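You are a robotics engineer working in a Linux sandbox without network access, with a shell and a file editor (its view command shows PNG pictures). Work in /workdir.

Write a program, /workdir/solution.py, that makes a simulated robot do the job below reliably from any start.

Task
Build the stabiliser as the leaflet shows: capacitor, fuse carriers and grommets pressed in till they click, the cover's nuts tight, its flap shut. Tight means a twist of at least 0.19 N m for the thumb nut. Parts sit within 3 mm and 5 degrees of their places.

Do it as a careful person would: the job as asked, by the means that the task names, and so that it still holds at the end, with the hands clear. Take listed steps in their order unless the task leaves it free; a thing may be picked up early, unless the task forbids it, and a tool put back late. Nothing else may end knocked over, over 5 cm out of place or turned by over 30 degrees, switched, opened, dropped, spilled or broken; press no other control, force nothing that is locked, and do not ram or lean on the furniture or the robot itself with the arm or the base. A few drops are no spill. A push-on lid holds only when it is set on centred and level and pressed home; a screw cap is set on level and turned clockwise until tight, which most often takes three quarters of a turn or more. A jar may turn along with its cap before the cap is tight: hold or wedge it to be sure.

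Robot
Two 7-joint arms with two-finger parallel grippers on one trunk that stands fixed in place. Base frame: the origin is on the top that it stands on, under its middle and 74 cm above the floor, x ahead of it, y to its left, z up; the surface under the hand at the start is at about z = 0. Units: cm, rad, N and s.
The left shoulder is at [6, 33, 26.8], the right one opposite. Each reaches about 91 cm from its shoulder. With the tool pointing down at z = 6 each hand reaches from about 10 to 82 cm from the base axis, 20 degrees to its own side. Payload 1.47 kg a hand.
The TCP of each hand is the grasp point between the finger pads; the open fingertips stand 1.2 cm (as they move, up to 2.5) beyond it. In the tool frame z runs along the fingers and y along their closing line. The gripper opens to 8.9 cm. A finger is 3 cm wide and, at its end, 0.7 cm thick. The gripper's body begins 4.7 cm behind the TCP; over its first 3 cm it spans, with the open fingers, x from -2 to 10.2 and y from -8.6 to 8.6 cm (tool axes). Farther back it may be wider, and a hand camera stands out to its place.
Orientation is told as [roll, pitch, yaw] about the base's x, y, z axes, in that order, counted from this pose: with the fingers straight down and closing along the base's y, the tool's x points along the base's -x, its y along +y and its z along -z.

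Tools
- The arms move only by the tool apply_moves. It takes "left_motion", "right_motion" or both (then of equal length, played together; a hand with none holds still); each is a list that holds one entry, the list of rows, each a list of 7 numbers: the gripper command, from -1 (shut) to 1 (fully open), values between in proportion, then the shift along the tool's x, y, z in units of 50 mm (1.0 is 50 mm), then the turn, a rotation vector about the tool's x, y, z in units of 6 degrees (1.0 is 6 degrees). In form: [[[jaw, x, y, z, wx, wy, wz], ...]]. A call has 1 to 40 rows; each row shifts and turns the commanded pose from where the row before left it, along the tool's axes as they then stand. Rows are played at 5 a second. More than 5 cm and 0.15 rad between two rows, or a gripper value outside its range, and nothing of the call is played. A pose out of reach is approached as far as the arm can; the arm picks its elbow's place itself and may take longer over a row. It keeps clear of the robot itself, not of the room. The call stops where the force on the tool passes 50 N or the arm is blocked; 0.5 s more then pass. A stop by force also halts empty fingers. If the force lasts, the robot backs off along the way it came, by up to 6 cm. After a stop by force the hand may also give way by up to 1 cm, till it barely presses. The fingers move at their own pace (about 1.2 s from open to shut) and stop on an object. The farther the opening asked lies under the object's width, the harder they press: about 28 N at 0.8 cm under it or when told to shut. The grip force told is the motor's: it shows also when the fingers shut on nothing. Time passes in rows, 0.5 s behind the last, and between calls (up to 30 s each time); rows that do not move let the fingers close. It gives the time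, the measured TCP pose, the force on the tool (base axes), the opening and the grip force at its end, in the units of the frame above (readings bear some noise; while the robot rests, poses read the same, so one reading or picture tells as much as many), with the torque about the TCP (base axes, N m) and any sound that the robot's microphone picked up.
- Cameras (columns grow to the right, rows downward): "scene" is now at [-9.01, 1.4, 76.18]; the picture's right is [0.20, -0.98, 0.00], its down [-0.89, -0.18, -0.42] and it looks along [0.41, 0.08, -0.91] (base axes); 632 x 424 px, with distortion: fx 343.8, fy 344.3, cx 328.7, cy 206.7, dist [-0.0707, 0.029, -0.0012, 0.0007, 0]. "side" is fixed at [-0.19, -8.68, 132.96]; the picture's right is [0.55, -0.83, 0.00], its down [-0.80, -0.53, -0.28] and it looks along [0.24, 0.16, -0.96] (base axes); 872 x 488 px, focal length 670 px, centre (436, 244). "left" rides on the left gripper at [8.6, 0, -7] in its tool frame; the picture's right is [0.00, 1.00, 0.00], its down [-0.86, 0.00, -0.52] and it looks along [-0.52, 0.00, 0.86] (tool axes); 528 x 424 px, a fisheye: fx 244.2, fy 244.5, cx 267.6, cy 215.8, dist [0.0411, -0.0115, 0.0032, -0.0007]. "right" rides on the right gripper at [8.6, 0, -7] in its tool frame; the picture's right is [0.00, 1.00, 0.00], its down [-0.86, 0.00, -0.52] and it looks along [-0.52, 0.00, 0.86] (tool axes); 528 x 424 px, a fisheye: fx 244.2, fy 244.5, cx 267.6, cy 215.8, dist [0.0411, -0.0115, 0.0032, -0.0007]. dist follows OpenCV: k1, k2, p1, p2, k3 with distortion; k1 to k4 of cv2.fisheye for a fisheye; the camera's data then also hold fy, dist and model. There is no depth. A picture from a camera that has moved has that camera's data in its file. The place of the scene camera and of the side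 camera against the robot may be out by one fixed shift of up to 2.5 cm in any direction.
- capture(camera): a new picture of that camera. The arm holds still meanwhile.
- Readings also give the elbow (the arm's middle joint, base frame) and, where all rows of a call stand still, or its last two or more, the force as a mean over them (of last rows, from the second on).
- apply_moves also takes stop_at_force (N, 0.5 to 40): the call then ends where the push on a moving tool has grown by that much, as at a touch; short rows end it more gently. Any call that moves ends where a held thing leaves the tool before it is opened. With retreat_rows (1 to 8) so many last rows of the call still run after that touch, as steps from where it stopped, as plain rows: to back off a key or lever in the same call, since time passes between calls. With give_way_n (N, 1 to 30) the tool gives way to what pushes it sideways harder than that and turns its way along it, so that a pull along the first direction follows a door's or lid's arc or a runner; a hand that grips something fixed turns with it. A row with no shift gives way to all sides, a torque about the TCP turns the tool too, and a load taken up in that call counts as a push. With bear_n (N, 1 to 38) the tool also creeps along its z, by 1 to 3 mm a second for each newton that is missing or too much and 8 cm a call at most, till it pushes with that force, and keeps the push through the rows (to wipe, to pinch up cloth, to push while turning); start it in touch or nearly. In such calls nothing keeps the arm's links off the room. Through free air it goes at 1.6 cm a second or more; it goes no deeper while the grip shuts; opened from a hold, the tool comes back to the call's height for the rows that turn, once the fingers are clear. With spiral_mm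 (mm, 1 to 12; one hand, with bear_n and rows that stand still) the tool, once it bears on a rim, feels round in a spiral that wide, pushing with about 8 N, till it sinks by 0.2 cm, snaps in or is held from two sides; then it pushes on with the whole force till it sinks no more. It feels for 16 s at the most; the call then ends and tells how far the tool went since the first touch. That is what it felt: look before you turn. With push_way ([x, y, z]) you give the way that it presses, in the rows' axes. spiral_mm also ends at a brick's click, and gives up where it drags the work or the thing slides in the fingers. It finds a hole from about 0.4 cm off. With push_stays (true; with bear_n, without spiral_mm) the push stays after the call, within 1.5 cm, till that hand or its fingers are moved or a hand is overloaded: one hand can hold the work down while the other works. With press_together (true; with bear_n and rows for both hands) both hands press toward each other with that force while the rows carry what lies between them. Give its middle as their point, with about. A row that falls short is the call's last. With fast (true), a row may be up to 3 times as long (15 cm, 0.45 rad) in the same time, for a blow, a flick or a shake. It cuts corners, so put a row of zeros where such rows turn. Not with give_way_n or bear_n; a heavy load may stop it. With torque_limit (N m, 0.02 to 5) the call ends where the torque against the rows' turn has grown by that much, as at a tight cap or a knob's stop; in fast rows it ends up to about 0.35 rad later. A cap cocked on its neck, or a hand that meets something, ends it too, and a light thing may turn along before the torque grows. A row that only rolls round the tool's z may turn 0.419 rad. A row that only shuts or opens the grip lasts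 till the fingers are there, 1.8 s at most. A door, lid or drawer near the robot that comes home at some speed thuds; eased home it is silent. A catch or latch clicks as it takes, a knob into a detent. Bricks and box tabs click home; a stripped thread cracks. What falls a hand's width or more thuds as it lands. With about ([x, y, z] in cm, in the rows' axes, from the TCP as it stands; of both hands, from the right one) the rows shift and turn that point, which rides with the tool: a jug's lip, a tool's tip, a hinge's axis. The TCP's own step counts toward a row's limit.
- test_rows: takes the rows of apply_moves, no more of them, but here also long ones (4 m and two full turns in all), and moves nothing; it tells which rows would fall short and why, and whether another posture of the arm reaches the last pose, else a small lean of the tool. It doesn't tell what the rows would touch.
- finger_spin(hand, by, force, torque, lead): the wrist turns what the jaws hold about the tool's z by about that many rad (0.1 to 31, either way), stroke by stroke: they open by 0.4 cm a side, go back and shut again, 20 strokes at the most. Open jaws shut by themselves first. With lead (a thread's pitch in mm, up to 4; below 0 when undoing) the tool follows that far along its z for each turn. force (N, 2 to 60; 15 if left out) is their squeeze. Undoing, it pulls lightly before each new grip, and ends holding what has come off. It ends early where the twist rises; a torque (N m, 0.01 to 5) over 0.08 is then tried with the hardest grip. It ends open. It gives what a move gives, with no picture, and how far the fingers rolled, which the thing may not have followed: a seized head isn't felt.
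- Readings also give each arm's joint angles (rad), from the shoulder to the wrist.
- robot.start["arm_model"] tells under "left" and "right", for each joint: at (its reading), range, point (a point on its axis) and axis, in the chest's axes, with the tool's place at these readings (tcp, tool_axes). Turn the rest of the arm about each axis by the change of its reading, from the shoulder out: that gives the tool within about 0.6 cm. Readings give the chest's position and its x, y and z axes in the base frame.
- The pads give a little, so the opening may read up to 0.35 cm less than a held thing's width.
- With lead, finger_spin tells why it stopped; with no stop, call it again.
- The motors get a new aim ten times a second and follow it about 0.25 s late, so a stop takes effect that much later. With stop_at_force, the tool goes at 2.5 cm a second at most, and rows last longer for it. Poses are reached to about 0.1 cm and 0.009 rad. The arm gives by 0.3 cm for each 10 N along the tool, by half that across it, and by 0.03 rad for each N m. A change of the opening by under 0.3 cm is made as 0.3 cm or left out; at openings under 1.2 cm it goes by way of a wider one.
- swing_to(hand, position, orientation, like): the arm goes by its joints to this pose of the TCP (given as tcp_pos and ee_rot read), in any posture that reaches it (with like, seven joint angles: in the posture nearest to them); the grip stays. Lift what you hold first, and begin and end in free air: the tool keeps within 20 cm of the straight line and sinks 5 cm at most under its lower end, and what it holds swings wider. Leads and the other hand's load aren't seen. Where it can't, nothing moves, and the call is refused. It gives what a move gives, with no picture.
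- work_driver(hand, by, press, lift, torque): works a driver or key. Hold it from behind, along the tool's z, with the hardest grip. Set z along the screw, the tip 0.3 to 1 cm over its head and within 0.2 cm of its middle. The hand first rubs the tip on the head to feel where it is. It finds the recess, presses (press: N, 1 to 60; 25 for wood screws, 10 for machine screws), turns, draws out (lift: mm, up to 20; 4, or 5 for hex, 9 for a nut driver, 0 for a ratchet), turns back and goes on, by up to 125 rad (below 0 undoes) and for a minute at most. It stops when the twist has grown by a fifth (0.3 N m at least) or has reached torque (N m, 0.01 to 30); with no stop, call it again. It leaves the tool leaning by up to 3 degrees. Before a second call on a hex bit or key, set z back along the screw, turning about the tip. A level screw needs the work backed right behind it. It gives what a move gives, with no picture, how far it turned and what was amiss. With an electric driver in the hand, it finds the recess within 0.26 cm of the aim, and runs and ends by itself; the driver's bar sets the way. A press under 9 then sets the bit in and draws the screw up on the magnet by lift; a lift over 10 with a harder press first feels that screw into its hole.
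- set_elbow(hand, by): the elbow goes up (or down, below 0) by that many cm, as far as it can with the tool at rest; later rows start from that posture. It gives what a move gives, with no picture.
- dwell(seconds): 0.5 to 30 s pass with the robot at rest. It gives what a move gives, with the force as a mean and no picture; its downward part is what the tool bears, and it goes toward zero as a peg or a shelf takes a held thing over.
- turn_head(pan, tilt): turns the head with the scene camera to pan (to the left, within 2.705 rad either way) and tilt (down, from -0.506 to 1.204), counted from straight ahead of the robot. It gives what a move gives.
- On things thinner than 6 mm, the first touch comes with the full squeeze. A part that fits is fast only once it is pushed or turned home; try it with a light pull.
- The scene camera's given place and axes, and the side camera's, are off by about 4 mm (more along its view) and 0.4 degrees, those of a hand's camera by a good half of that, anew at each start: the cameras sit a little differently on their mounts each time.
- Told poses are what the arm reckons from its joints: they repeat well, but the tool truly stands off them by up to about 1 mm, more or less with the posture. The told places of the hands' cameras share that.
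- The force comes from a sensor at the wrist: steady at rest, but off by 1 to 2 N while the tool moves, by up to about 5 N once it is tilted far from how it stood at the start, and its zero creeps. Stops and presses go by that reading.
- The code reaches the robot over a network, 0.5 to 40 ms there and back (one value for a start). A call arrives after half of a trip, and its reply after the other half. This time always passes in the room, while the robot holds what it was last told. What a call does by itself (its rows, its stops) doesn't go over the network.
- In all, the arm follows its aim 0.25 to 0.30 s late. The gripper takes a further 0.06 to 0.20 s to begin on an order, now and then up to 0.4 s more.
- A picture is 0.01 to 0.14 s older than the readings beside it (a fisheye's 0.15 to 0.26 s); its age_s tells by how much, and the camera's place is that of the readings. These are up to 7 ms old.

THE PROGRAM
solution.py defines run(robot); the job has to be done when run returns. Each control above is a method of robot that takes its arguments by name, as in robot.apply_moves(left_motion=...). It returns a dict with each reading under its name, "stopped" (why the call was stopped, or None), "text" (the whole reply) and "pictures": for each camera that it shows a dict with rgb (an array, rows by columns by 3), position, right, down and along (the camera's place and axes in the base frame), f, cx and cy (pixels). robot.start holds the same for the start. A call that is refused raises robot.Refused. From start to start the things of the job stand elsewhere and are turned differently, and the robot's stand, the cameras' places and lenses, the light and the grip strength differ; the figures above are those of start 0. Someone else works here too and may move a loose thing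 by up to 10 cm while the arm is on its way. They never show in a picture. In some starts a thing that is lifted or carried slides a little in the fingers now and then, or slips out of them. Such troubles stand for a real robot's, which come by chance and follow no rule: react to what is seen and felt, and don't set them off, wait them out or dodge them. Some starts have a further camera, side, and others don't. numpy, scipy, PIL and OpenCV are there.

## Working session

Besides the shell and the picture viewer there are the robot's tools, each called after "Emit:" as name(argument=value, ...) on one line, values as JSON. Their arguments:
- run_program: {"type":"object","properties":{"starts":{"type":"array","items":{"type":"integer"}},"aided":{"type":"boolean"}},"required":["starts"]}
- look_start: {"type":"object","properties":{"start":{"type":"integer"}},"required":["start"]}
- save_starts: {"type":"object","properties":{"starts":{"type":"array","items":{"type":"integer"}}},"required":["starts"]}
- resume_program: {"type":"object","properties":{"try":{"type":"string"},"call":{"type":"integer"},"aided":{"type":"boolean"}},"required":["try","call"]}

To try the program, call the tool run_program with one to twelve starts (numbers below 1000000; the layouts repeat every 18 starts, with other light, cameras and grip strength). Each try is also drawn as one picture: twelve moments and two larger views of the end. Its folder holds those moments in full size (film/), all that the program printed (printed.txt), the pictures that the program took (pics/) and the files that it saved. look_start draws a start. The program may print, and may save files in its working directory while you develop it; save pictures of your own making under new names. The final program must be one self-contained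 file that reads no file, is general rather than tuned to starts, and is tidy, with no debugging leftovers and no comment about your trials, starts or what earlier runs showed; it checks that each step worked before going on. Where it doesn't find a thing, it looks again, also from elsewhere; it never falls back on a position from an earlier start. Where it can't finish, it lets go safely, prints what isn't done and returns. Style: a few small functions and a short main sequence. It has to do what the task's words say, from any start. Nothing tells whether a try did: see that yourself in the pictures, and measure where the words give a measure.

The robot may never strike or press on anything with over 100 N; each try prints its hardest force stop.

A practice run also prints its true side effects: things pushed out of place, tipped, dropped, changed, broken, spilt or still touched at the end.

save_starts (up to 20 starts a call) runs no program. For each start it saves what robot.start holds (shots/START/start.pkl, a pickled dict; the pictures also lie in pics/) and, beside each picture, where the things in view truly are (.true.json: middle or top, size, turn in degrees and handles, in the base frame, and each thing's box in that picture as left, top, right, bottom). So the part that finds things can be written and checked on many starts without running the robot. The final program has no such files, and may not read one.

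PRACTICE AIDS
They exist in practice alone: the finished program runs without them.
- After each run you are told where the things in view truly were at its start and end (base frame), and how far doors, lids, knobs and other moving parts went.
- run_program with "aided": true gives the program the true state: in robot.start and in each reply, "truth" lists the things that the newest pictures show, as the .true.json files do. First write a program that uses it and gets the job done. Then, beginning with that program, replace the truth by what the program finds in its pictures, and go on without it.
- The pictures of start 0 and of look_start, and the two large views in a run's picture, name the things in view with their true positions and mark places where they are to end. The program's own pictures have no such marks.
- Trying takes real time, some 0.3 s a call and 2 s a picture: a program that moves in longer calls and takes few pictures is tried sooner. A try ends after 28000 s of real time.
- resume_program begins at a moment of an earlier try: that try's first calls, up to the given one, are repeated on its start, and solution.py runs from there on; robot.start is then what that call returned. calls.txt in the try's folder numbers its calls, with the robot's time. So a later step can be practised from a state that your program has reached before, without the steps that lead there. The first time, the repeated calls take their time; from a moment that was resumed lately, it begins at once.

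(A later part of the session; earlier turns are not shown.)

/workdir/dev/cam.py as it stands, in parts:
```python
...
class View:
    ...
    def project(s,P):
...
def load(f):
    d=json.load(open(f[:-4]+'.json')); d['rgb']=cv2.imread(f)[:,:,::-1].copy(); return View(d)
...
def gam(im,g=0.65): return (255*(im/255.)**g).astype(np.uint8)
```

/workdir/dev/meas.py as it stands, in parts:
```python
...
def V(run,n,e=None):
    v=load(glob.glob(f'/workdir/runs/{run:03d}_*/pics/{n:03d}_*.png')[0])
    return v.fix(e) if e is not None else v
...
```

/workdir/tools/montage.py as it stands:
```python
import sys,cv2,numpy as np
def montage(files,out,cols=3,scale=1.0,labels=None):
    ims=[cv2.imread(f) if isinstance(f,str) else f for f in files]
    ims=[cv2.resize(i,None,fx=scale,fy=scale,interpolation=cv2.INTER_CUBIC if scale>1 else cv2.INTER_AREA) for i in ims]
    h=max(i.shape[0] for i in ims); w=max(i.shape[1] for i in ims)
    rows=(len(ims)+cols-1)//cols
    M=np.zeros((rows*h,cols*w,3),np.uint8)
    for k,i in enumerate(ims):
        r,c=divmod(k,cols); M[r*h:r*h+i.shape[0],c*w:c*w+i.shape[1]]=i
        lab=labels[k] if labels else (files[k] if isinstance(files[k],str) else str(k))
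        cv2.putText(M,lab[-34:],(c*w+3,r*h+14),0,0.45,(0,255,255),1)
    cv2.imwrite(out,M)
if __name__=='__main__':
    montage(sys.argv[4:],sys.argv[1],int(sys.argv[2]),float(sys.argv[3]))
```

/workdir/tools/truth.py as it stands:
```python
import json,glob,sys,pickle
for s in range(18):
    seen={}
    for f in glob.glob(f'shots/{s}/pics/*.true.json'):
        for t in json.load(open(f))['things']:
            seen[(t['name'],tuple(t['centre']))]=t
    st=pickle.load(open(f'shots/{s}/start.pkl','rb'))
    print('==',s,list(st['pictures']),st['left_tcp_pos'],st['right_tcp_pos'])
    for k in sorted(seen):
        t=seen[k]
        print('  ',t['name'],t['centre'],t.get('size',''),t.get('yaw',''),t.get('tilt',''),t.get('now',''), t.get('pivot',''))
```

```bash
cd /workdir; python tools/truth.py | cut -c1-150 | head -330
```

```text
== 0 ['scene', 'right', 'left', 'side'] [40.46, 38.26, 34.03] [38.92, 3.88, 29.08]
   cable grommet [15.1, 10.0, 1.2] [2.4, 1.3, 2.4] 45.0 0  
   cable grommet [44.1, -0.6, 1.2] [2.4, 1.3, 2.4] -75.0 0  
   capacitor [30.5, 32.0, 2.3] [2.8, 2.8, 4.5] -99.0 0  
   die plate [26.6, 50.0, 0.7] [7.8, 4.8, 1.4] -90.0 0  
   fuse carrier [21.2, 38.6, 1.0] [2.0, 4.6, 3.5] -146.0 90  
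   fuse carrier [37.7, 13.3, 1.0] [2.0, 4.6, 3.5] -37.0 90  
   fuse flap [23.0, -17.6, 4.7]    112.6 [22.9, -19.6, 1.4]
   leaflet [64.8, 18.7, 13.3] [42.0, 19.3, 26.5] -87.0 0  
   painted cover [26.4, -23.3, 3.3] [10.5, 22.0, 4.2] -98.0 9  
   punch holder [45.1, 55.0, 2.8] [17.2, 5.0, 4.0] -90.0 0  
   stabiliser case [29.7, 15.8, 4.1] [21.4, 10.0, 8.2] -96.0 0  
   stripper plate [35.6, 50.0, 0.5] [7.8, 4.8, 1.0] -90.0 0  
   thumb nut [19.6, 7.4, 0.7] [2.5, 2.5, 1.4] -75.0 0  
   thumb nut [35.4, -2.3, 0.7] [2.5, 2.5, 1.4] 5.0 0  
== 1 ['scene', 'right', 'left', 'side'] [41.09, 38.96, 25.83] [45.99, 5.27, 26.87]
   cable grommet [6.2, 19.9, 1.2] [2.4, 1.3, 2.4] 73.0 0  
   cable grommet [42.3, 40.4, 1.2] [2.4, 1.3, 2.4] 170.0 0  
   capacitor [31.6, 33.3, 2.3] [2.8, 2.8, 4.5] -72.0 0  
   die plate [26.6, 50.0, 0.7] [7.8, 4.8, 1.4] -90.0 0  
   fuse carrier [36.7, 4.9, 1.0] [2.0, 4.6, 3.5] -4.0 90  
   fuse carrier [43.1, 8.2, 1.0] [2.0, 4.6, 3.5] 51.0 90  
   fuse flap [53.6, -29.0, 4.4]    114.1 [52.4, -27.9, 0.9]
   leaflet [62.5, 70.0, 13.3] [42.0, 19.3, 26.5] -90.0 0  
   leaflet [64.7, 13.9, 13.3] [42.0, 19.3, 26.5] -89.0 0  
   painted cover [47.2, -28.6, 2.1] [10.5, 22.0, 4.2] 139.0 0  
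   punch holder [45.1, 55.0, 2.8] [17.2, 5.0, 4.0] -90.0 0  
   stabiliser case [25.0, 11.9, 4.1] [21.4, 10.0, 8.2] 56.0 0  
   stripper plate [35.6, 50.0, 0.5] [7.8, 4.8, 1.0] -90.0 0  
   thumb nut [43.0, -3.8, 0.7] [2.5, 2.5, 1.4] -87.0 0  
   thumb nut [51.7, -2.3, 0.7] [2.5, 2.5, 1.4] -95.0 0  
== 2 ['scene', 'right', 'left', 'side'] [42.36, 18.65, 29.7] [37.12, -12.57, 34.52]
   cable grommet [39.6, 32.4, 1.2] [2.4, 1.3, 2.4] 33.0 0  
   cable grommet [41.4, -6.3, 1.2] [2.4, 1.3, 2.4] 157.0 0  
   capacitor [28.6, 10.7, 2.3] [2.8, 2.8, 4.5] -139.0 0  
   die plate [26.6, 40.0, 0.7] [7.8, 4.8, 1.4] -90.0 0  
   fuse carrier [22.2, 23.8, 1.0] [2.0, 4.6, 3.5] 136.0 90  
   fuse carrier [41.0, 21.1, 2.4] [2.0, 4.6, 3.5] -78.0 5  
   fuse flap [48.7, -39.8, 4.4]    114.1 [47.2, -40.4, 0.9]
   leaflet [61.2, 13.5, 13.3] [42.0, 19.3, 26.5] -94.0 0  
   painted cover [45.6, -45.4, 2.1] [10.5, 22.0, 4.2] -158.0 0  
   punch holder [45.1, 45.0, 2.8] [17.2, 5.0, 4.0] -90.0 0  
   stabiliser case [23.5, -5.2, 4.1] [21.4, 10.0, 8.2] 144.0 0  
   stripper plate [35.6, 40.0, 0.5] [7.8, 4.8, 1.0] -90.0 0  
   thumb nut [40.4, -16.0, 0.7] [2.5, 2.5, 1.4] 9.0 0  
   thumb nut [50.1, -19.3, 0.7] [2.5, 2.5, 1.4] 38.0 0  
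== 3 ['scene', 'right', 'left', 'side'] [42.98, 35.87, 29.58] [38.96, -4.56, 29.2]
   cable grommet [30.7, 18.2, 1.2] [2.4, 1.3, 2.4] 54.0 0  
   cable grommet [34.7, 41.5, 1.2] [2.4, 1.3, 2.4] 119.0 0  
   capacitor [32.8, 8.0, 2.3] [2.8, 2.8, 4.5] -139.0 0  
   die plate [16.6, 50.0, 0.7] [7.8, 4.8, 1.4] -90.0 0  
   fuse carrier [8.6, 8.8, 1.0] [2.0, 4.6, 3.5] -47.0 90  
   fuse carrier [8.6, 21.7, 1.0] [2.0, 4.6, 3.5] 160.0 90  
   fuse flap [34.2, -34.3, 4.4]    114.1 [32.9, -33.4, 0.9]
   leaflet [52.4, 70.0, 13.3] [42.0, 19.3, 26.5] -90.0 0  
   leaflet [53.4, 16.9, 13.3] [42.0, 19.3, 26.5] -89.0 0  
   painted cover [27.8, -34.6, 2.1] [10.5, 22.0, 4.2] 144.0 0  
   punch holder [35.1, 55.0, 2.8] [17.2, 5.0, 4.0] -90.0 0  
   stabiliser case [20.9, 13.0, 4.1] [21.4, 10.0, 8.2] -89.0 0  
   stripper plate [25.6, 50.0, 0.5] [7.8, 4.8, 1.0] -90.0 0  
   thumb nut [30.1, -8.6, 0.7] [2.5, 2.5, 1.4] -153.0 0  
   thumb nut [36.1, -17.1, 0.7] [2.5, 2.5, 1.4] 41.0 0  
== 4 ['scene', 'right', 'left', 'side'] [40.36, 51.69, 36.49] [38.92, 4.42, 31.89]
   cable grommet [20.8, 27.7, 1.2] [2.4, 1.3, 2.4] 51.0 0  
   cable grommet [44.7, 34.9, 1.2] [2.4, 1.3, 2.4] -104.0 0  
   capacitor [27.9, 33.4, 2.3] [2.8, 2.8, 4.5] -177.0 0  
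   die plate [26.6, 50.0, 0.7] [7.8, 4.8, 1.4] -90.0 0  
   fuse carrier [34.3, 31.8, 1.0] [2.0, 4.6, 3.5] 0.0 90  
   fuse carrier [42.4, -4.1, 1.0] [2.0, 4.6, 3.5] -77.0 90  
   leaflet [62.4, 70.0, 13.3] [42.0, 19.3, 26.5] -90.0 0  
   leaflet [64.4, 19.0, 13.3] [42.0, 19.3, 26.5] -91.0 0  
   painted cover [45.4, -29.9, 2.1] [10.5, 22.0, 4.2] 52.0 0  
   punch holder [45.1, 55.0, 2.8] [17.2, 5.0, 4.0] -90.0 0  
   stabiliser case [32.3, 5.6, 4.1] [21.4, 10.0, 8.2] 4.0 0  
   stripper plate [35.6, 50.0, 0.5] [7.8, 4.8, 1.0] -90.0 0  
   thumb nut [37.4, -13.9, 0.7] [2.5, 2.5, 1.4] 108.0 0  
   thumb nut [43.8, -15.3, 0.7] [2.5, 2.5, 1.4] 62.0 0  
== 5 ['scene', 'right', 'left', 'side'] [37.87, 10.14, 30.45] [33.69, -19.92, 34.66]
   cable grommet [33.4, -3.9, 1.2] [2.4, 1.3, 2.4] -4.0 0  
   cable grommet [44.5, -1.9, 1.2] [2.4, 1.3, 2.4] -75.0 0  
   capacitor [36.4, -13.3, 2.3] [2.8, 2.8, 4.5] -68.0 0  
   die plate [21.6, 35.0, 0.7] [7.8, 4.8, 1.4] -90.0 0  
   fuse carrier [24.3, 18.8, 1.0] [2.0, 4.6, 3.5] 4.0 90  
   fuse carrier [35.9, -0.8, 1.0] [2.0, 4.6, 3.5] -105.0 90  
   fuse flap [41.8, -28.7, 5.9]    105.7 [41.2, -28.8, 2.0]
   leaflet [59.7, 6.5, 13.3] [42.0, 19.3, 26.5] -94.0 0  
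   painted cover [38.4, -33.3, 2.8] [10.5, 22.0, 4.2] -171.0 8  
   punch holder [40.1, 40.0, 2.8] [17.2, 5.0, 4.0] -90.0 0  
   stabiliser case [6.5, 14.9, 4.1] [21.4, 10.0, 8.2] -164.0 0  
   stripper plate [30.6, 35.0, 0.5] [7.8, 4.8, 1.0] -90.0 0  
   thumb nut [21.5, -45.7, 0.7] [2.5, 2.5, 1.4] 156.0 0  
   thumb nut [43.0, -31.3, 0.7] [2.5, 2.5, 1.4] 147.0 0  
== 6 ['scene', 'right', 'left', 'side'] [46.18, -2.62, 35.83] [36.45, -47.48, 36.24]
   cable grommet [25.6, 5.7, 1.2] [2.4, 1.3, 2.4] 6.0 0  
   cable grommet [48.7, -5.8, 1.2] [2.4, 1.3, 2.4] 10.0 0  
   capacitor [37.4, -17.7, 2.3] [2.8, 2.8, 4.5] -82.0 0  
   fuse carrier [15.3, -2.4, 1.0] [2.0, 4.6, 3.5] -120.0 90  
   fuse carrier [28.3, 8.7, 1.0] [2.0, 4.6, 3.5] 122.0 90  
   fuse flap [16.3, -42.8, 4.6]    112.8 [15.7, -44.3, 1.1]
   leaflet [63.4, -15.2, 13.3] [42.0, 19.3, 26.5] -96.0 0  
   painted cover [18.0, -49.0, 2.4] [10.5, 22.0, 4.2] -114.0 1  
   punch holder [45.1, 25.0, 2.8] [17.2, 5.0, 4.0] -90.0 0  
   stabiliser case [16.6, -16.2, 4.1] [21.4, 10.0, 8.2] 10.0 0  
   stripper plate [35.6, 20.0, 0.5] [7.8, 4.8, 1.0] -90.0 0  
   thumb nut [26.4, -60.3, 0.7] [2.5, 2.5, 1.4] 99.0 0  
   thumb nut [57.4, -46.1, 0.7] [2.5, 2.5, 1.4] -76.0 0  
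== 7 ['scene', 'right', 'left', 'side'] [36.83, 28.07, 32.58] [37.89, -9.92, 30.93]
   cable grommet [17.0, 21.6, 1.2] [2.4, 1.3, 2.4] -102.0 0  
   cable grommet [34.8, 27.1, 1.2] [2.4, 1.3, 2.4] -28.0 0  
   capacitor [16.4, 11.5, 2.3] [2.8, 2.8, 4.5] -85.0 0  
   die plate [26.6, 45.0, 0.7] [7.8, 4.8, 1.4] -90.0 0  
   fuse carrier [24.7, 29.6, 1.0] [2.0, 4.6, 3.5] -75.0 90  
   fuse carrier [27.9, 14.5, 1.0] [2.0, 4.6, 3.5] -129.0 90  
   fuse flap [51.5, -38.4, 4.4]    114.1 [51.4, -36.8, 0.9]
   leaflet [63.2, 7.5, 13.3] [42.0, 19.3, 26.5] -86.0 0  
   painted cover [47.3, -33.5, 2.1] [10.5, 22.0, 4.2] 92.0 0  
   punch holder [45.1, 50.0, 2.8] [17.2, 5.0, 4.0] -90.0 0  
   stabiliser case [31.2, 0.5, 4.1] [21.4, 10.0, 8.2] -102.0 0  
   stripper plate [35.6, 45.0, 0.5] [7.8, 4.8, 1.0] -90.0 0  
   thumb nut [44.3, -9.8, 0.7] [2.5, 2.5, 1.4] 75.0 0  
   thumb nut [47.2, -15.2, 0.7] [2.5, 2.5, 1.4] 37.0 0  
== 8 ['scene', 'right', 'left', 'side'] [37.57, 11.0, 31.23] [39.97, -23.26, 28.5]
   cable grommet [29.0, 14.9, 1.2] [2.4, 1.3, 2.4] 129.0 0  
   cable grommet [43.0, 30.3, 1.2] [2.4, 1.3, 2.4] -134.0 0  
   capacitor [13.5, -11.7, 2.3] [2.8, 2.8, 4.5] -85.0 0  
   die plate [26.6, 40.0, 0.7] [7.8, 4.8, 1.4] -90.0 0  
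   fuse carrier [34.7, -13.2, 1.0] [2.0, 4.6, 3.5] 13.0 90  
   fuse carrier [36.3, 14.0, 1.0] [2.0, 4.6, 3.5] 9.0 90  
   fuse flap [54.4, -46.6, 4.4]    114.1 [55.5, -45.4, 0.9]
   leaflet [60.5, 10.9, 13.3] [42.0, 19.3, 26.5] -92.0 0  
   painted cover [54.9, -40.2, 2.1] [10.5, 22.0, 4.2] 47.0 0  
   punch holder [45.1, 45.0, 2.8] [17.2, 5.0, 4.0] -90.0 0  
   stabiliser case [24.3, 1.1, 4.1] [21.4, 10.0, 8.2] -10.0 0  
   stripper plate [35.6, 40.0, 0.5] [7.8, 4.8, 1.0] -90.0 0  
   thumb nut [43.4, -15.1, 0.7] [2.5, 2.5, 1.4] 150.0 0  
   thumb nut [58.0, -33.2, 0.7] [2.5, 2.5, 1.4] -171.0 0  
== 9 ['scene', 'right', 'left', 'side'] [41.63, 20.18, 26.32] [43.43, -16.0, 28.53]
   cable grommet [25.1, 24.0, 1.2] [2.4, 1.3, 2.4] 86.0 0  
   cable grommet [46.7, -1.3, 1.2] [2.4, 1.3, 2.4] 34.0 0  
   capacitor [21.1, 17.0, 2.3] [2.8, 2.8, 4.5] -44.0 0  
   die plate [26.6, 40.0, 0.7] [7.8, 4.8, 1.4] -90.0 0  
   fuse carrier [34.8, 8.5, 1.8] [2.0, 4.6, 3.5] 18.0 180  
   fuse carrier [36.8, 3.4, 1.0] [2.0, 4.6, 3.5] -170.0 90  
   fuse flap [42.5, -36.9, 4.4]    115.0 [42.6, -38.6, 0.9]
   leaflet [67.1, 4.8, 13.3] [42.0, 19.3, 26.5] -93.0 0  
   painted cover [46.9, -41.6, 2.1] [10.5, 22.0, 4.2] -85.0 0  
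   punch holder [45.1, 45.0, 2.8] [17.2, 5.0, 4.0] -90.0 0  
   stabiliser case [24.0, -0.1, 4.1] [21.4, 10.0, 8.2] -118.0 0  
   stripper plate [35.6, 40.0, 0.5] [7.8, 4.8, 1.0] -90.0 0  
   thumb nut [39.5, -12.5, 0.7] [2.5, 2.5, 1.4] -146.0 0  
   thumb nut [44.5, -40.2, 0.7] [2.5, 2.5, 1.4] 142.0 0  
== 10 ['scene', 'right', 'left', 'side'] [36.72, 13.58, 31.12] [42.67, -18.08, 30.69]
   cable grommet [37.6, 21.4, 1.2] [2.4, 1.3, 2.4] 109.0 0  
   cable grommet [43.2, -11.9, 1.2] [2.4, 1.3, 2.4] -1.0 0  
   capacitor [24.0, 15.6, 2.3] [2.8, 2.8, 4.5] -36.0 0  
   die plate [26.6, 30.0, 0.7] [7.8, 4.8, 1.4] -90.0 0  
   fuse carrier [44.2, -18.7, 1.0] [2.0, 4.6, 3.5] -138.0 90  
   fuse carrier [47.8, -14.5, 1.0] [2.0, 4.6, 3.5] 102.0 90  
   fuse flap [25.0, -33.9, 4.7]    115.0 [24.1, -35.7, 1.4]
   leaflet [64.1, -11.7, 13.3] [42.0, 19.3, 26.5] -88.0 0  
   painted cover [25.7, -40.5, 3.1] [10.5, 22.0, 4.2] -123.0 6  
   punch holder [45.1, 35.0, 2.8] [17.2, 5.0, 4.0] -90.0 0  
   stabiliser case [22.4, -5.9, 4.1] [21.4, 10.0, 8.2] 42.0 0  
   stripper plate [35.6, 30.0, 0.5] [7.8, 4.8, 1.0] -90.0 0  
   thumb nut [38.0, -10.2, 0.7] [2.5, 2.5, 1.4] 167.0 0  
   thumb nut [43.9, -27.9, 0.7] [2.5, 2.5, 1.4] 108.0 0  
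== 11 ['scene', 'right', 'left', 'side'] [37.06, 12.72, 35.81] [36.22, -14.92, 34.92]
   cable grommet [16.1, 4.3, 1.2] [2.4, 1.3, 2.4] 103.0 0  
   cable grommet [17.9, -0.1, 1.2] [2.4, 1.3, 2.4] 138.0 0  
   capacitor [19.8, 14.5, 2.3] [2.8, 2.8, 4.5] 110.0 0  
   fuse carrier [21.1, -8.0, 1.0] [2.0, 4.6, 3.5] -175.0 90  
   fuse carrier [30.7, -8.5, 1.0] [2.0, 4.6, 3.5] -2.0 90  
   fuse flap [35.3, -45.4, 4.8]    115.0 [36.5, -43.9, 1.4]
   leaflet [59.2, 3.8, 13.3] [42.0, 19.3, 26.5] -88.0 0  
   painted cover [35.9, -38.8, 3.1] [10.5, 22.0, 4.2] 47.0 5  
   stabiliser case [31.9, 8.6, 4.1] [21.4, 10.0, 8.2] 81.0 0  
   stripper plate [35.6, 40.0, 0.5] [7.8, 4.8, 1.0] -90.0 0  
   thumb nut [43.2, -19.7, 0.7] [2.5, 2.5, 1.4] -7.0 0  
   thumb nut [44.0, -10.8, 0.7] [2.5, 2.5, 1.4] 22.0 0  
== 12 ['scene', 'right', 'left', 'side'] [40.48, 22.36, 32.81] [52.97, -9.8, 26.03]
   cable grommet [18.9, 14.4, 1.2] [2.4, 1.3, 2.4] 131.0 0  
   cable grommet [32.6, -8.4, 1.2] [2.4, 1.3, 2.4] -80.0 0  
   capacitor [42.2, 1.5, 2.3] [2.8, 2.8, 4.5] -19.0 0  
   die plate [26.6, 40.0, 0.7] [7.8, 4.8, 1.4] -90.0 0  
   fuse carrier [40.5, 24.6, 1.0] [2.0, 4.6, 3.5] -108.0 90  
   fuse carrier [51.3, 22.3, 1.0] [2.0, 4.6, 3.5] -16.0 90  
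   fuse flap [36.0, -36.1, 6.1]    109.9 [35.7, -35.1, 2.3]
   leaflet [66.8, 6.2, 13.3] [42.0, 19.3, 26.5] -86.0 0  
   painted cover [31.1, -32.5, 3.3] [10.5, 22.0, 4.2] 102.0 6  
   punch holder [45.1, 45.0, 2.8] [17.2, 5.0, 4.0] -90.0 0  
   stabiliser case [32.5, 6.6, 4.1] [21.4, 10.0, 8.2] -97.0 0  
   stripper plate [35.6, 40.0, 0.5] [7.8, 4.8, 1.0] -90.0 0  
   thumb nut [41.2, -13.0, 0.7] [2.5, 2.5, 1.4] 99.0 0  
   thumb nut [47.8, 5.0, 0.7] [2.5, 2.5, 1.4] 32.0 0  
== 13 ['scene', 'right', 'left', 'side'] [40.64, 33.0, 25.61] [38.85, -5.33, 29.57]
   cable grommet [23.8, 29.2, 1.2] [2.4, 1.3, 2.4] 14.0 0  
   cable grommet [30.3, 37.7, 1.2] [2.4, 1.3, 2.4] 75.0 0  
   capacitor [28.4, 29.9, 2.3] [2.8, 2.8, 4.5] 170.0 0  
   die plate [21.6, 45.0, 0.7] [7.8, 4.8, 1.4] -90.0 0  
   fuse carrier [34.9, -11.2, 1.0] [2.0, 4.6, 3.5] -160.0 90  
   fuse carrier [38.3, -3.2, 1.0] [2.0, 4.6, 3.5] 19.0 90  
   fuse flap [21.6, -27.9, 5.8]    110.7 [23.0, -28.1, 2.1]
   leaflet [57.5, 65.0, 13.3] [42.0, 19.3, 26.5] -90.0 0  
   leaflet [58.7, 4.4, 13.3] [42.0, 19.3, 26.5] -93.0 0  
   painted cover [26.4, -24.0, 3.2] [10.5, 22.0, 4.2] 1.0 3  
   punch holder [40.1, 50.0, 2.8] [17.2, 5.0, 4.0] -90.0 0  
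   stabiliser case [19.2, 6.7, 4.1] [21.4, 10.0, 8.2] 103.0 0  
   stripper plate [30.6, 45.0, 0.5] [7.8, 4.8, 1.0] -90.0 0  
   thumb nut [36.9, 7.8, 0.7] [2.5, 2.5, 1.4] -29.0 0  
   thumb nut [43.1, -42.6, 0.7] [2.5, 2.5, 1.4] 124.0 0  
== 14 ['scene', 'right', 'left', 'side'] [37.92, 9.68, 35.46] [34.26, -18.93, 34.29]
   cable grommet [25.7, 9.5, 1.2] [2.4, 1.3, 2.4] 164.0 0  
   cable grommet [32.4, 5.1, 1.2] [2.4, 1.3, 2.4] 140.0 0  
   capacitor [37.3, 5.8, 2.3] [2.8, 2.8, 4.5] -100.0 0  
   fuse carrier [16.7, 10.1, 1.0] [2.0, 4.6, 3.5] 13.0 90  
   fuse carrier [45.0, 32.5, 1.0] [2.0, 4.6, 3.5] 46.0 90  
   fuse flap [37.3, -43.3, 4.4]    115.0 [37.2, -41.1, 1.2]
   leaflet [60.7, -1.5, 13.3] [42.0, 19.3, 26.5] -92.0 0  
   painted cover [33.1, -38.1, 2.9] [10.5, 22.0, 4.2] 92.0 9  
   stabiliser case [20.4, -11.1, 4.1] [21.4, 10.0, 8.2] 4.0 0  
   thumb nut [43.6, -10.6, 0.7] [2.5, 2.5, 1.4] -23.0 0  
   thumb nut [49.2, -26.1, 0.7] [2.5, 2.5, 1.4] -33.0 0  
== 15 ['scene', 'right', 'left', 'side'] [33.65, 20.03, 35.55] [37.19, -12.25, 31.58]
   cable grommet [10.5, -3.0, 1.2] [2.4, 1.3, 2.4] 143.0 0  
   cable grommet [17.9, 16.3, 1.2] [2.4, 1.3, 2.4] 76.0 0  
   capacitor [35.4, 9.2, 2.3] [2.8, 2.8, 4.5] 113.0 0  
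   die plate [26.6, 40.0, 0.7] [7.8, 4.8, 1.4] -90.0 0  
   fuse carrier [36.4, 18.9, 1.0] [2.0, 4.6, 3.5] -136.0 90  
   fuse carrier [38.5, 30.8, 1.0] [2.0, 4.6, 3.5] -109.0 90  
   fuse flap [35.1, -22.4, 4.9]    115.0 [34.5, -24.1, 1.4]
   leaflet [61.4, -8.0, 13.3] [42.0, 19.3, 26.5] -90.0 0  
   painted cover [37.3, -28.5, 2.5] [10.5, 22.0, 4.2] -108.0 2  
   punch holder [45.1, 45.0, 2.8] [17.2, 5.0, 4.0] -90.0 0  
   stabiliser case [24.1, 0.0, 4.1] [21.4, 10.0, 8.2] -89.0 0  
   stripper plate [35.6, 40.0, 0.5] [7.8, 4.8, 1.0] -90.0 0  
   thumb nut [43.3, 1.7, 0.7] [2.5, 2.5, 1.4] 75.0 0  
   thumb nut [46.6, -15.9, 0.7] [2.5, 2.5, 1.4] 74.0 0  
== 16 ['scene', 'right', 'left', 'side'] [38.4, 7.92, 36.14] [37.66, -26.92, 36.09]
   cable grommet [38.4, 19.1, 1.2] [2.4, 1.3, 2.4] -87.0 0  
   cable grommet [48.2, -20.6, 1.2] [2.4, 1.3, 2.4] -63.0 0  
   capacitor [26.2, 2.1, 2.3] [2.8, 2.8, 4.5] 155.0 0  
   die plate [26.6, 30.0, 0.7] [7.8, 4.8, 1.4] -90.0 0  
   fuse carrier [16.3, 14.8, 1.0] [2.0, 4.6, 3.5] 18.0 90  
   fuse carrier [29.9, 16.1, 1.0] [2.0, 4.6, 3.5] -79.0 90  
   fuse flap [30.5, -43.4, 5.0]    115.0 [30.7, -41.7, 1.5]
   leaflet [65.0, -9.4, 13.3] [42.0, 19.3, 26.5] -83.0 0  
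   painted cover [26.9, -38.1, 2.6] [10.5, 22.0, 4.2] 86.0 2  
   punch holder [45.1, 35.0, 2.8] [17.2, 5.0, 4.0] -90.0 0  
   stabiliser case [24.8, -12.5, 4.1] [21.4, 10.0, 8.2] -14.0 0  
   stripper plate [35.6, 30.0, 0.5] [7.8, 4.8, 1.0] -90.0 0  
   thumb nut [43.9, -22.4, 0.7] [2.5, 2.5, 1.4] 14.0 0  
   thumb nut [46.0, -43.0, 0.7] [2.5, 2.5, 1.4] -61.0 0  
== 17 ['scene', 'right', 'left', 'side'] [38.49, 6.88, 36.43] [39.65, -23.85, 31.92]
   cable grommet [11.9, 0.9, 1.2] [2.4, 1.3, 2.4] 128.0 0  
   cable grommet [35.4, 5.3, 1.2] [2.4, 1.3, 2.4] -49.0 0  
   capacitor [25.8, 3.3, 2.3] [2.8, 2.8, 4.5] 39.0 0  
   fuse carrier [3.9, 23.9, 1.0] [2.0, 4.6, 3.5] 90.0 90  
   fuse carrier [25.1, -9.4, 1.0] [2.0, 4.6, 3.5] -43.0 90  
   fuse flap [36.7, -48.3, 4.4]    115.0 [36.0, -46.3, 1.1]
   leaflet [56.1, 0.9, 13.3] [42.0, 19.3, 26.5] -96.0 0  
   painted cover [31.2, -44.5, 2.8] [10.5, 22.0, 4.2] 108.0 8  
   stabiliser case [34.8, -12.6, 4.1] [21.4, 10.0, 8.2] -92.0 0  
   thumb nut [0.8, -18.7, 0.7] [2.5, 2.5, 1.4] 101.0 0  
   thumb nut [28.8, -39.0, 0.7] [2.5, 2.5, 1.4] 162.0 0  
```

```bash
cd /workdir; ls shots/0 shots/0/pics; python tools/montage.py v/m.png 3 1.0 shots/{0,1,2,3,4,5,6,7,8}/pics/000_scene.png 2>&1; python - <<'E'
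import pickle
st=pickle.load(open('shots/0/start.pkl','rb'))
print(st['text'][:3000]); print(st['arm_model'])
E
```

```text
shots/0:
pics
start.pkl

shots/0/pics:
000_left.json
000_left.png
000_left.true.json
000_right.json
000_right.png
000_right.true.json
000_scene.json
000_scene.png
000_scene.true.json
000_side.json
000_side.png
000_side.true.json
time_s: 0.0
left_tcp_pos: [40.46, 38.26, 34.03]
left_ee_rot: [0.0, 0.0, 0.002]
left_force: [0.0, 0.0, 0.0]
left_wrist_torque: [0.0, 0.0, 0.0]
left_gripper_width: 8.89
left_gripper_force: 0.1
left_joint angles: [-0.944, -0.557, 0.588, 2.129, 0.298, 1.494, 2.69]
left_elbow: [1.5, 21.8, 53.99]
right_tcp_pos: [38.92, 3.88, 29.08]
right_ee_rot: [0.0, 0.0, 0.002]
right_force: [0.0, 0.0, 0.0]
right_wrist_torque: [0.0, 0.0, 0.0]
right_gripper_width: 8.89
right_gripper_force: 0.2
right_joint angles: [0.757, 0.052, 0.087, 1.799, -0.005, 1.29, -2.299]
right_elbow: [10.61, -28.01, 55.8]
chest position: [0.0, 0.0, 26.81]
chest axes: [[1.0, 0.0004, 0.0], [-0.0004, 1.0, 0.0], [0.0, 0.0, 1.0]]
head pan, tilt: [0.199, 1.14]
{'left': {'at': [-0.94422, -0.55624, 0.58748, 2.12983, 0.2981, 1.49313, 2.68885], 'range': [[-3.05433, 3.05433], [-2.02458, 2.05949], [-3.05433, 3.05433], [-0.05236, 3.15905], [-3.05433, 3.05433], [-1.65806, 3.10669], [-3.05433, 3.05433]], 'point': [[6.0, 33.0, 0.0], [6.0, 33.0, 0.0], [-3.07, 20.47, 24.89], [1.46, 21.77, 27.19], [33.67, 34.93, 31.91], [33.67, 34.93, 31.91], [40.5, 38.26, 22.21]], 'axis': [[0.0, 0.0, -1.0], [-0.81, 0.5864, 0.0], [0.3097, 0.4277, -0.8492], [-0.3982, 0.8694, 0.2927], [-0.8962, -0.4367, 0.0779], [-0.438, 0.899, -0.0002], [0.0002, 0.0003, 1.0]], 'slides': [False, False, False, False, False, False, False], 'tcp': [40.5, 38.25, 7.23], 'tool_axes': [[-1.0, -0.0007, 0.0002], [-0.0007, 1.0, -0.0003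], [-0.0002, -0.0003, -1.0]]}, 'right': {'at': [0.7566, 0.05253, 0.08762, 1.79891, -0.00436, 1.2905, -2.2979], 'range': [[-3.05433, 3.05433], [-2.02458, 2.05949], [-3.05433, 3.05433], [-0.05236, 3.15905], [-3.05433, 3.05433], [-1.65806, 3.10669], [-3.05433, 3.05433]], 'point': [[6.0, -33.0, 0.0], [6.0, -33.0, 0.0], [7.12, -31.94, 29.26], [10.6, -28.02, 28.99], [33.89, -1.82, 26.95], [33.89, -1.82, 26.95], [38.93, 3.87, 17.25]], 'axis': [[0.0, 0.0, 1.0], [-0.6865, 0.7272, 0.0], [0.0382, 0.036, 0.9986], [-0.7473, 0.6644, 0.0046], [0.6375, 0.719, -0.2768], [-0.7482, 0.6635, 0.0004], [-0.0004, 0.0001, -1.0]], 'slides': [False, False, False, False, False, False, False], 'tcp': [38.92, 3.87, 2.27], 'tool_axes': [[-1.0, -0.0016, 0.0004], [-0.0016, 1.0, 0.0001], [-0.0004, 0.0001, -1.0]]}}
```

View /workdir/v/m.png

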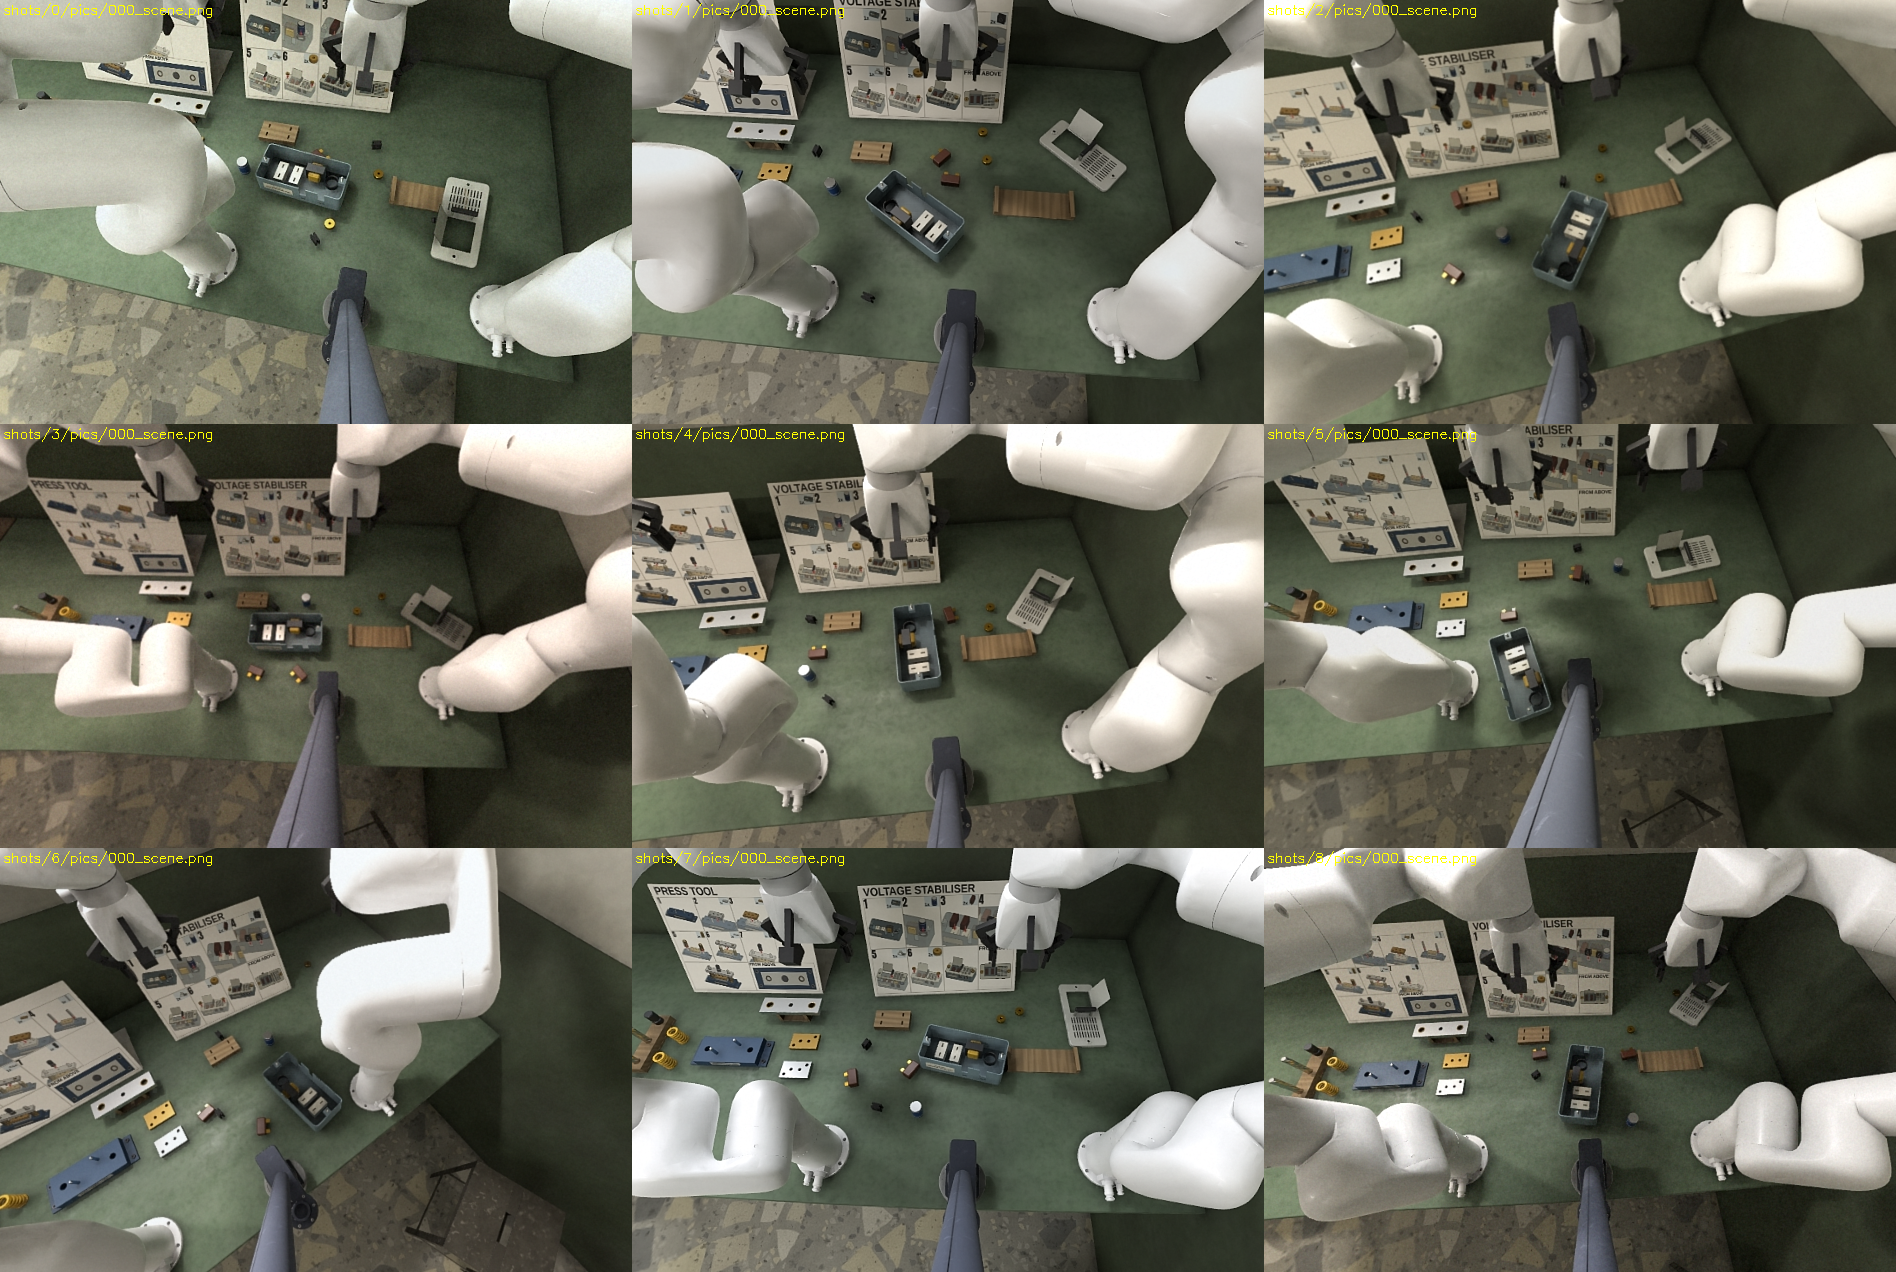

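```bash
cd /workdir; ls runs/005_start7; tail -25 runs/005_start7/calls.txt | cut -c1-400; tail -12 runs/005_start7/printed.txt | cut -c1-700; grep -h -i refus runs/*/printed.txt | cut -c1-500 | head
```

```text
calls.txt
film
film.png
pics
printed.txt
solution.py
23 34.1 s swing_to
24 35.3 s apply_moves
25 37.1 s swing_to
26 39.5 s apply_moves
27 41.8 s apply_moves
28 45.7 s apply_moves
29 46.5 s apply_moves
30 48.9 s apply_moves
31 51.2 s apply_moves
32 51.9 s apply_moves
33 54.3 s apply_moves
34 56.1 s apply_moves
35 56.9 s apply_moves
36 59.6 s apply_moves
37 61.1 s apply_moves
38 61.9 s apply_moves
39 64.2 s apply_moves
40 65.2 s apply_moves
41 65.9 s apply_moves
42 68.3 s apply_moves
43 69.4 s apply_moves
44 70.1 s apply_moves
45 71.1 s apply_moves
46 72.1 s apply_moves
47 72.8 s apply_moves
swing left [35.  8. 24.] t=1.6 p=[35.04, 8.02, 23.95] rot=[0.002, -0.002, 0.0] F=[-0.1, -0.4, -0.3] T=[0.05, -0.01, 0.0] w=8.88 gf=0.1 stopped=None [] [0.705, -0.297, 0.005, 2.313, -0.002, 1.127, -2.431]
swing right [ 29. -14.  21.] t=7.5 p=[29.02, -14.03, 21.01] rot=[0.0, -0.958, 1.571] F=[0.1, 0.0, -0.1] T=[0.03, 0.01, 0.0] w=8.88 gf=0.2 stopped=None [] [0.031, -0.742, 0.021, 2.936, 1.086, 1.203, 1.056]
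swing left [33.  8. 22.] t=14.8 p=[32.96, 8.05, 22.0] rot=[-0.002, 0.0, 1.574] F=[0.0, 0.0, 0.0] T=[0.01, 0.01, -0.01] w=2.04 gf=0.2 stopped=None [] [0.705, -0.335, 0.038, 2.405, 0.012, 1.072, -0.831]
swing right [ 30. -25.  25.] t=34.1 p=[29.96, -24.99, 24.98] rot=[-0.001, -0.002, -0.004] F=[0.0, 0.0, 0.1] T=[0.0, 0.0, 0.0] w=8.88 gf=0.1 stopped=None [] [0.524, -0.815, -0.154, 2.632, -0.119, 1.319, -2.691]
swing right [ 30. -28.  24.] t=37.1 p=[30.05, -27.18, 24.17] rot=[-0.011, 0.003, 0.007] F=[0.2, 0.3, -0.4] T=[-0.04, 0.03, 0.0] w=8.88 gf=0.1 stopped=stopped (right hand): the arm was blocked (forearm on something outside); the commanded pose is now the measured one ['the right forearm leant on something, up to 61 N', 'hardest press of base, trunk or arm so far: 60 N', 'stops so far: 1', 'stopped (right hand): the arm was blocked (forearm on something outside); the commanded pose is now the measured one'] [0.443, -0.829, -0.155, 2.662, -0.127, 1.312, -2.777]
go right [ 30.  -28.    0.5] {'stop_at_force': 3} t=45.7 p=[30.0, -27.38, 1.81] rot=[-0.009, 0.003, 0.007] F=[-0.2, 0.1, -0.2] T=[-0.02, -0.03, 0.01] w=8.88 gf=0.1 stopped=stopped in row 17 (right hand): the force on the tool changed by as much as was asked; the commanded pose now lies on the row's line, as far along as the tool got ['hardest press of base, trunk or arm so far: 60 N', 'stops so far: 1', "stopped in row 17 (right hand): the force on the tool changed by as much as was asked; the commanded pose now lies on the row's line, as far along as the tool got"]
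go right [ 30.  -28.    0.5] {'stop_at_force': 3} t=51.2 p=[30.0, -28.05, 2.45] rot=[-0.009, 0.003, 0.007] F=[-0.1, 0.2, 0.1] T=[-0.04, -0.02, 0.0] w=7.0 gf=0.1 stopped=stopped in row 9 (right hand): the force on the tool changed by as much as was asked; the commanded pose now lies on the row's line, as far along as the tool got ['hardest press of base, trunk or arm so far: 60 N', 'stops so far: 1', "stopped in row 9 (right hand): the force on the tool changed by as much as was asked; the commanded pose now lies on the row's line, as far along as the tool got"]
go right [ 30.  -28.    0.5] {'stop_at_force': 3} t=56.1 p=[30.01, -27.98, 2.77] rot=[-0.009, 0.003, 0.007] F=[0.1, 0.4, 0.6] T=[-0.05, 0.06, 0.01] w=5.47 gf=0.8 stopped=stopped in row 7 (right hand): the force on the tool changed by as much as was asked; the commanded pose now lies on the row's line, as far along as the tool got ['hardest press of base, trunk or arm so far: 60 N', 'stops so far: 1', "stopped in row 7 (right hand): the force on the tool changed by as much as was asked; the commanded pose now lies on the row's line, as far along as the tool got"]
go right [ 30.  -28.    0.5] {'stop_at_force': 3} t=61.1 p=[30.01, -27.95, 2.9] rot=[-0.009, 0.002, 0.007] F=[0.2, 0.0, 0.4] T=[-0.02, 0.06, 0.0] w=4.48 gf=0.1 stopped=stopped in row 5 (right hand): the force on the tool changed by as much as was asked; the commanded pose now lies on the row's line, as far along as the tool got ['hardest press of base, trunk or arm so far: 60 N', 'stops so far: 1', "stopped in row 5 (right hand): the force on the tool changed by as much as was asked; the commanded pose now lies on the row's line, as far along as the tool got"]
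go right [ 30.  -28.    0.5] {'stop_at_force': 3} t=65.2 p=[29.94, -28.54, 3.32] rot=[-0.023, 0.003, 0.0] F=[0.2, -4.6, 1.2] T=[-0.16, -0.05, 0.03] w=2.8 gf=2.3 stopped=stopped in row 2 (right hand): the force on the tool changed by as much as was asked; the commanded pose now lies on the row's line, as far along as the tool got ['hardest press of base, trunk or arm so far: 60 N', 'stops so far: 1', "stopped in row 2 (right hand): the force on the tool changed by as much as was asked; the commanded pose now lies on the row's line, as far along as the tool got"]
go right [ 30.  -28.    0.5] {'stop_at_force': 3} t=69.4 p=[29.85, -29.15, 3.67] rot=[-0.056, 0.018, -0.003] F=[0.2, -10.5, 0.8] T=[-0.26, -0.01, 0.15] w=1.44 gf=5.6 stopped=stopped in row 3 (right hand): the force on the tool changed by as much as was asked; the commanded pose now lies on the row's line, as far along as the tool got ['hardest press of base, trunk or arm so far: 60 N', 'stops so far: 1', "stopped in row 3 (right hand): the force on the tool changed by as much as was asked; the commanded pose now lies on the row's line, as far along as the tool got"]
go right [ 30.  -28.    0.5] {'stop_at_force': 3} t=72.1 p=[29.84, -29.32, 3.76] rot=[-0.075, 0.03, -0.003] F=[1.6, -14.1, 1.0] T=[-0.27, 0.27, 0.3] w=1.04 gf=28.2 stopped=stopped in row 1 (right hand): the force on the tool changed by as much as was asked; the commanded pose now lies on the row's line, as far along as the tool got ['hardest press of base, trunk or arm so far: 60 N', 'stops so far: 2, the hardest at 58 N', "stopped in row 1 (right hand): the force on the tool changed by as much as was asked; the commanded pose now lies on the row's line, as far along as the tool got"]
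['Refused', 'start']
```

```bash
cd /workdir; ls runs/004_start7/pics/*.png | head -80 | xargs -n1 basename | tr '\n' ' '; python - <<'E'
import sys; sys.path[:0]=['dev','tools']
from meas import *
ims=[]
def crop(run,n,P,h=45,s=5):
    v=V(run,n);c=v.project(np.array(P));A=np.array([[s,0,s*(h-c[0])],[0,s,s*(h-c[1])]],float)
    return gam(cv2.warpAffine(v.rgb,A,(int(2*h*s),int(2*h*s)),flags=cv2.INTER_CUBIC),.55)[:,:,::-1].copy()
import json
for f in sorted(glob.glob('runs/004_start7/pics/*.png')):
    n=int(f.split('/')[-1][:3])
    if n in (78,83): ims.append(crop(4,n,[44.3,-9.8,.7]))
    if 116<=n<=125: ims.append(crop(4,n,[34.8,27.1,1.2]))
    if n in (130,134): ims.append(crop(4,n,[16.4,11.5,2.3]))
    if n==110: ims.append(crop(4,n,[27.9,14.5,1]))
montage(ims,'v/m.png',4,1)
E
```

```text
000_left.png 000_right.png 000_scene.png 000_side.png 005_right.png 010_right.png 015_right.png 020_right.png 025_right.png 027_right.png 033_right.png 038_right.png 043_right.png 048_right.png 053_right.png 058_right.png 063_right.png 068_right.png 073_right.png 078_right.png 083_right.png 091_left.png 096_left.png 101_left.png 105_left.png 110_left.png 116_left.png 121_left.png 125_left.png 130_left.png 134_left.png 139_left.png 144_left.png 148_left.png 
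```

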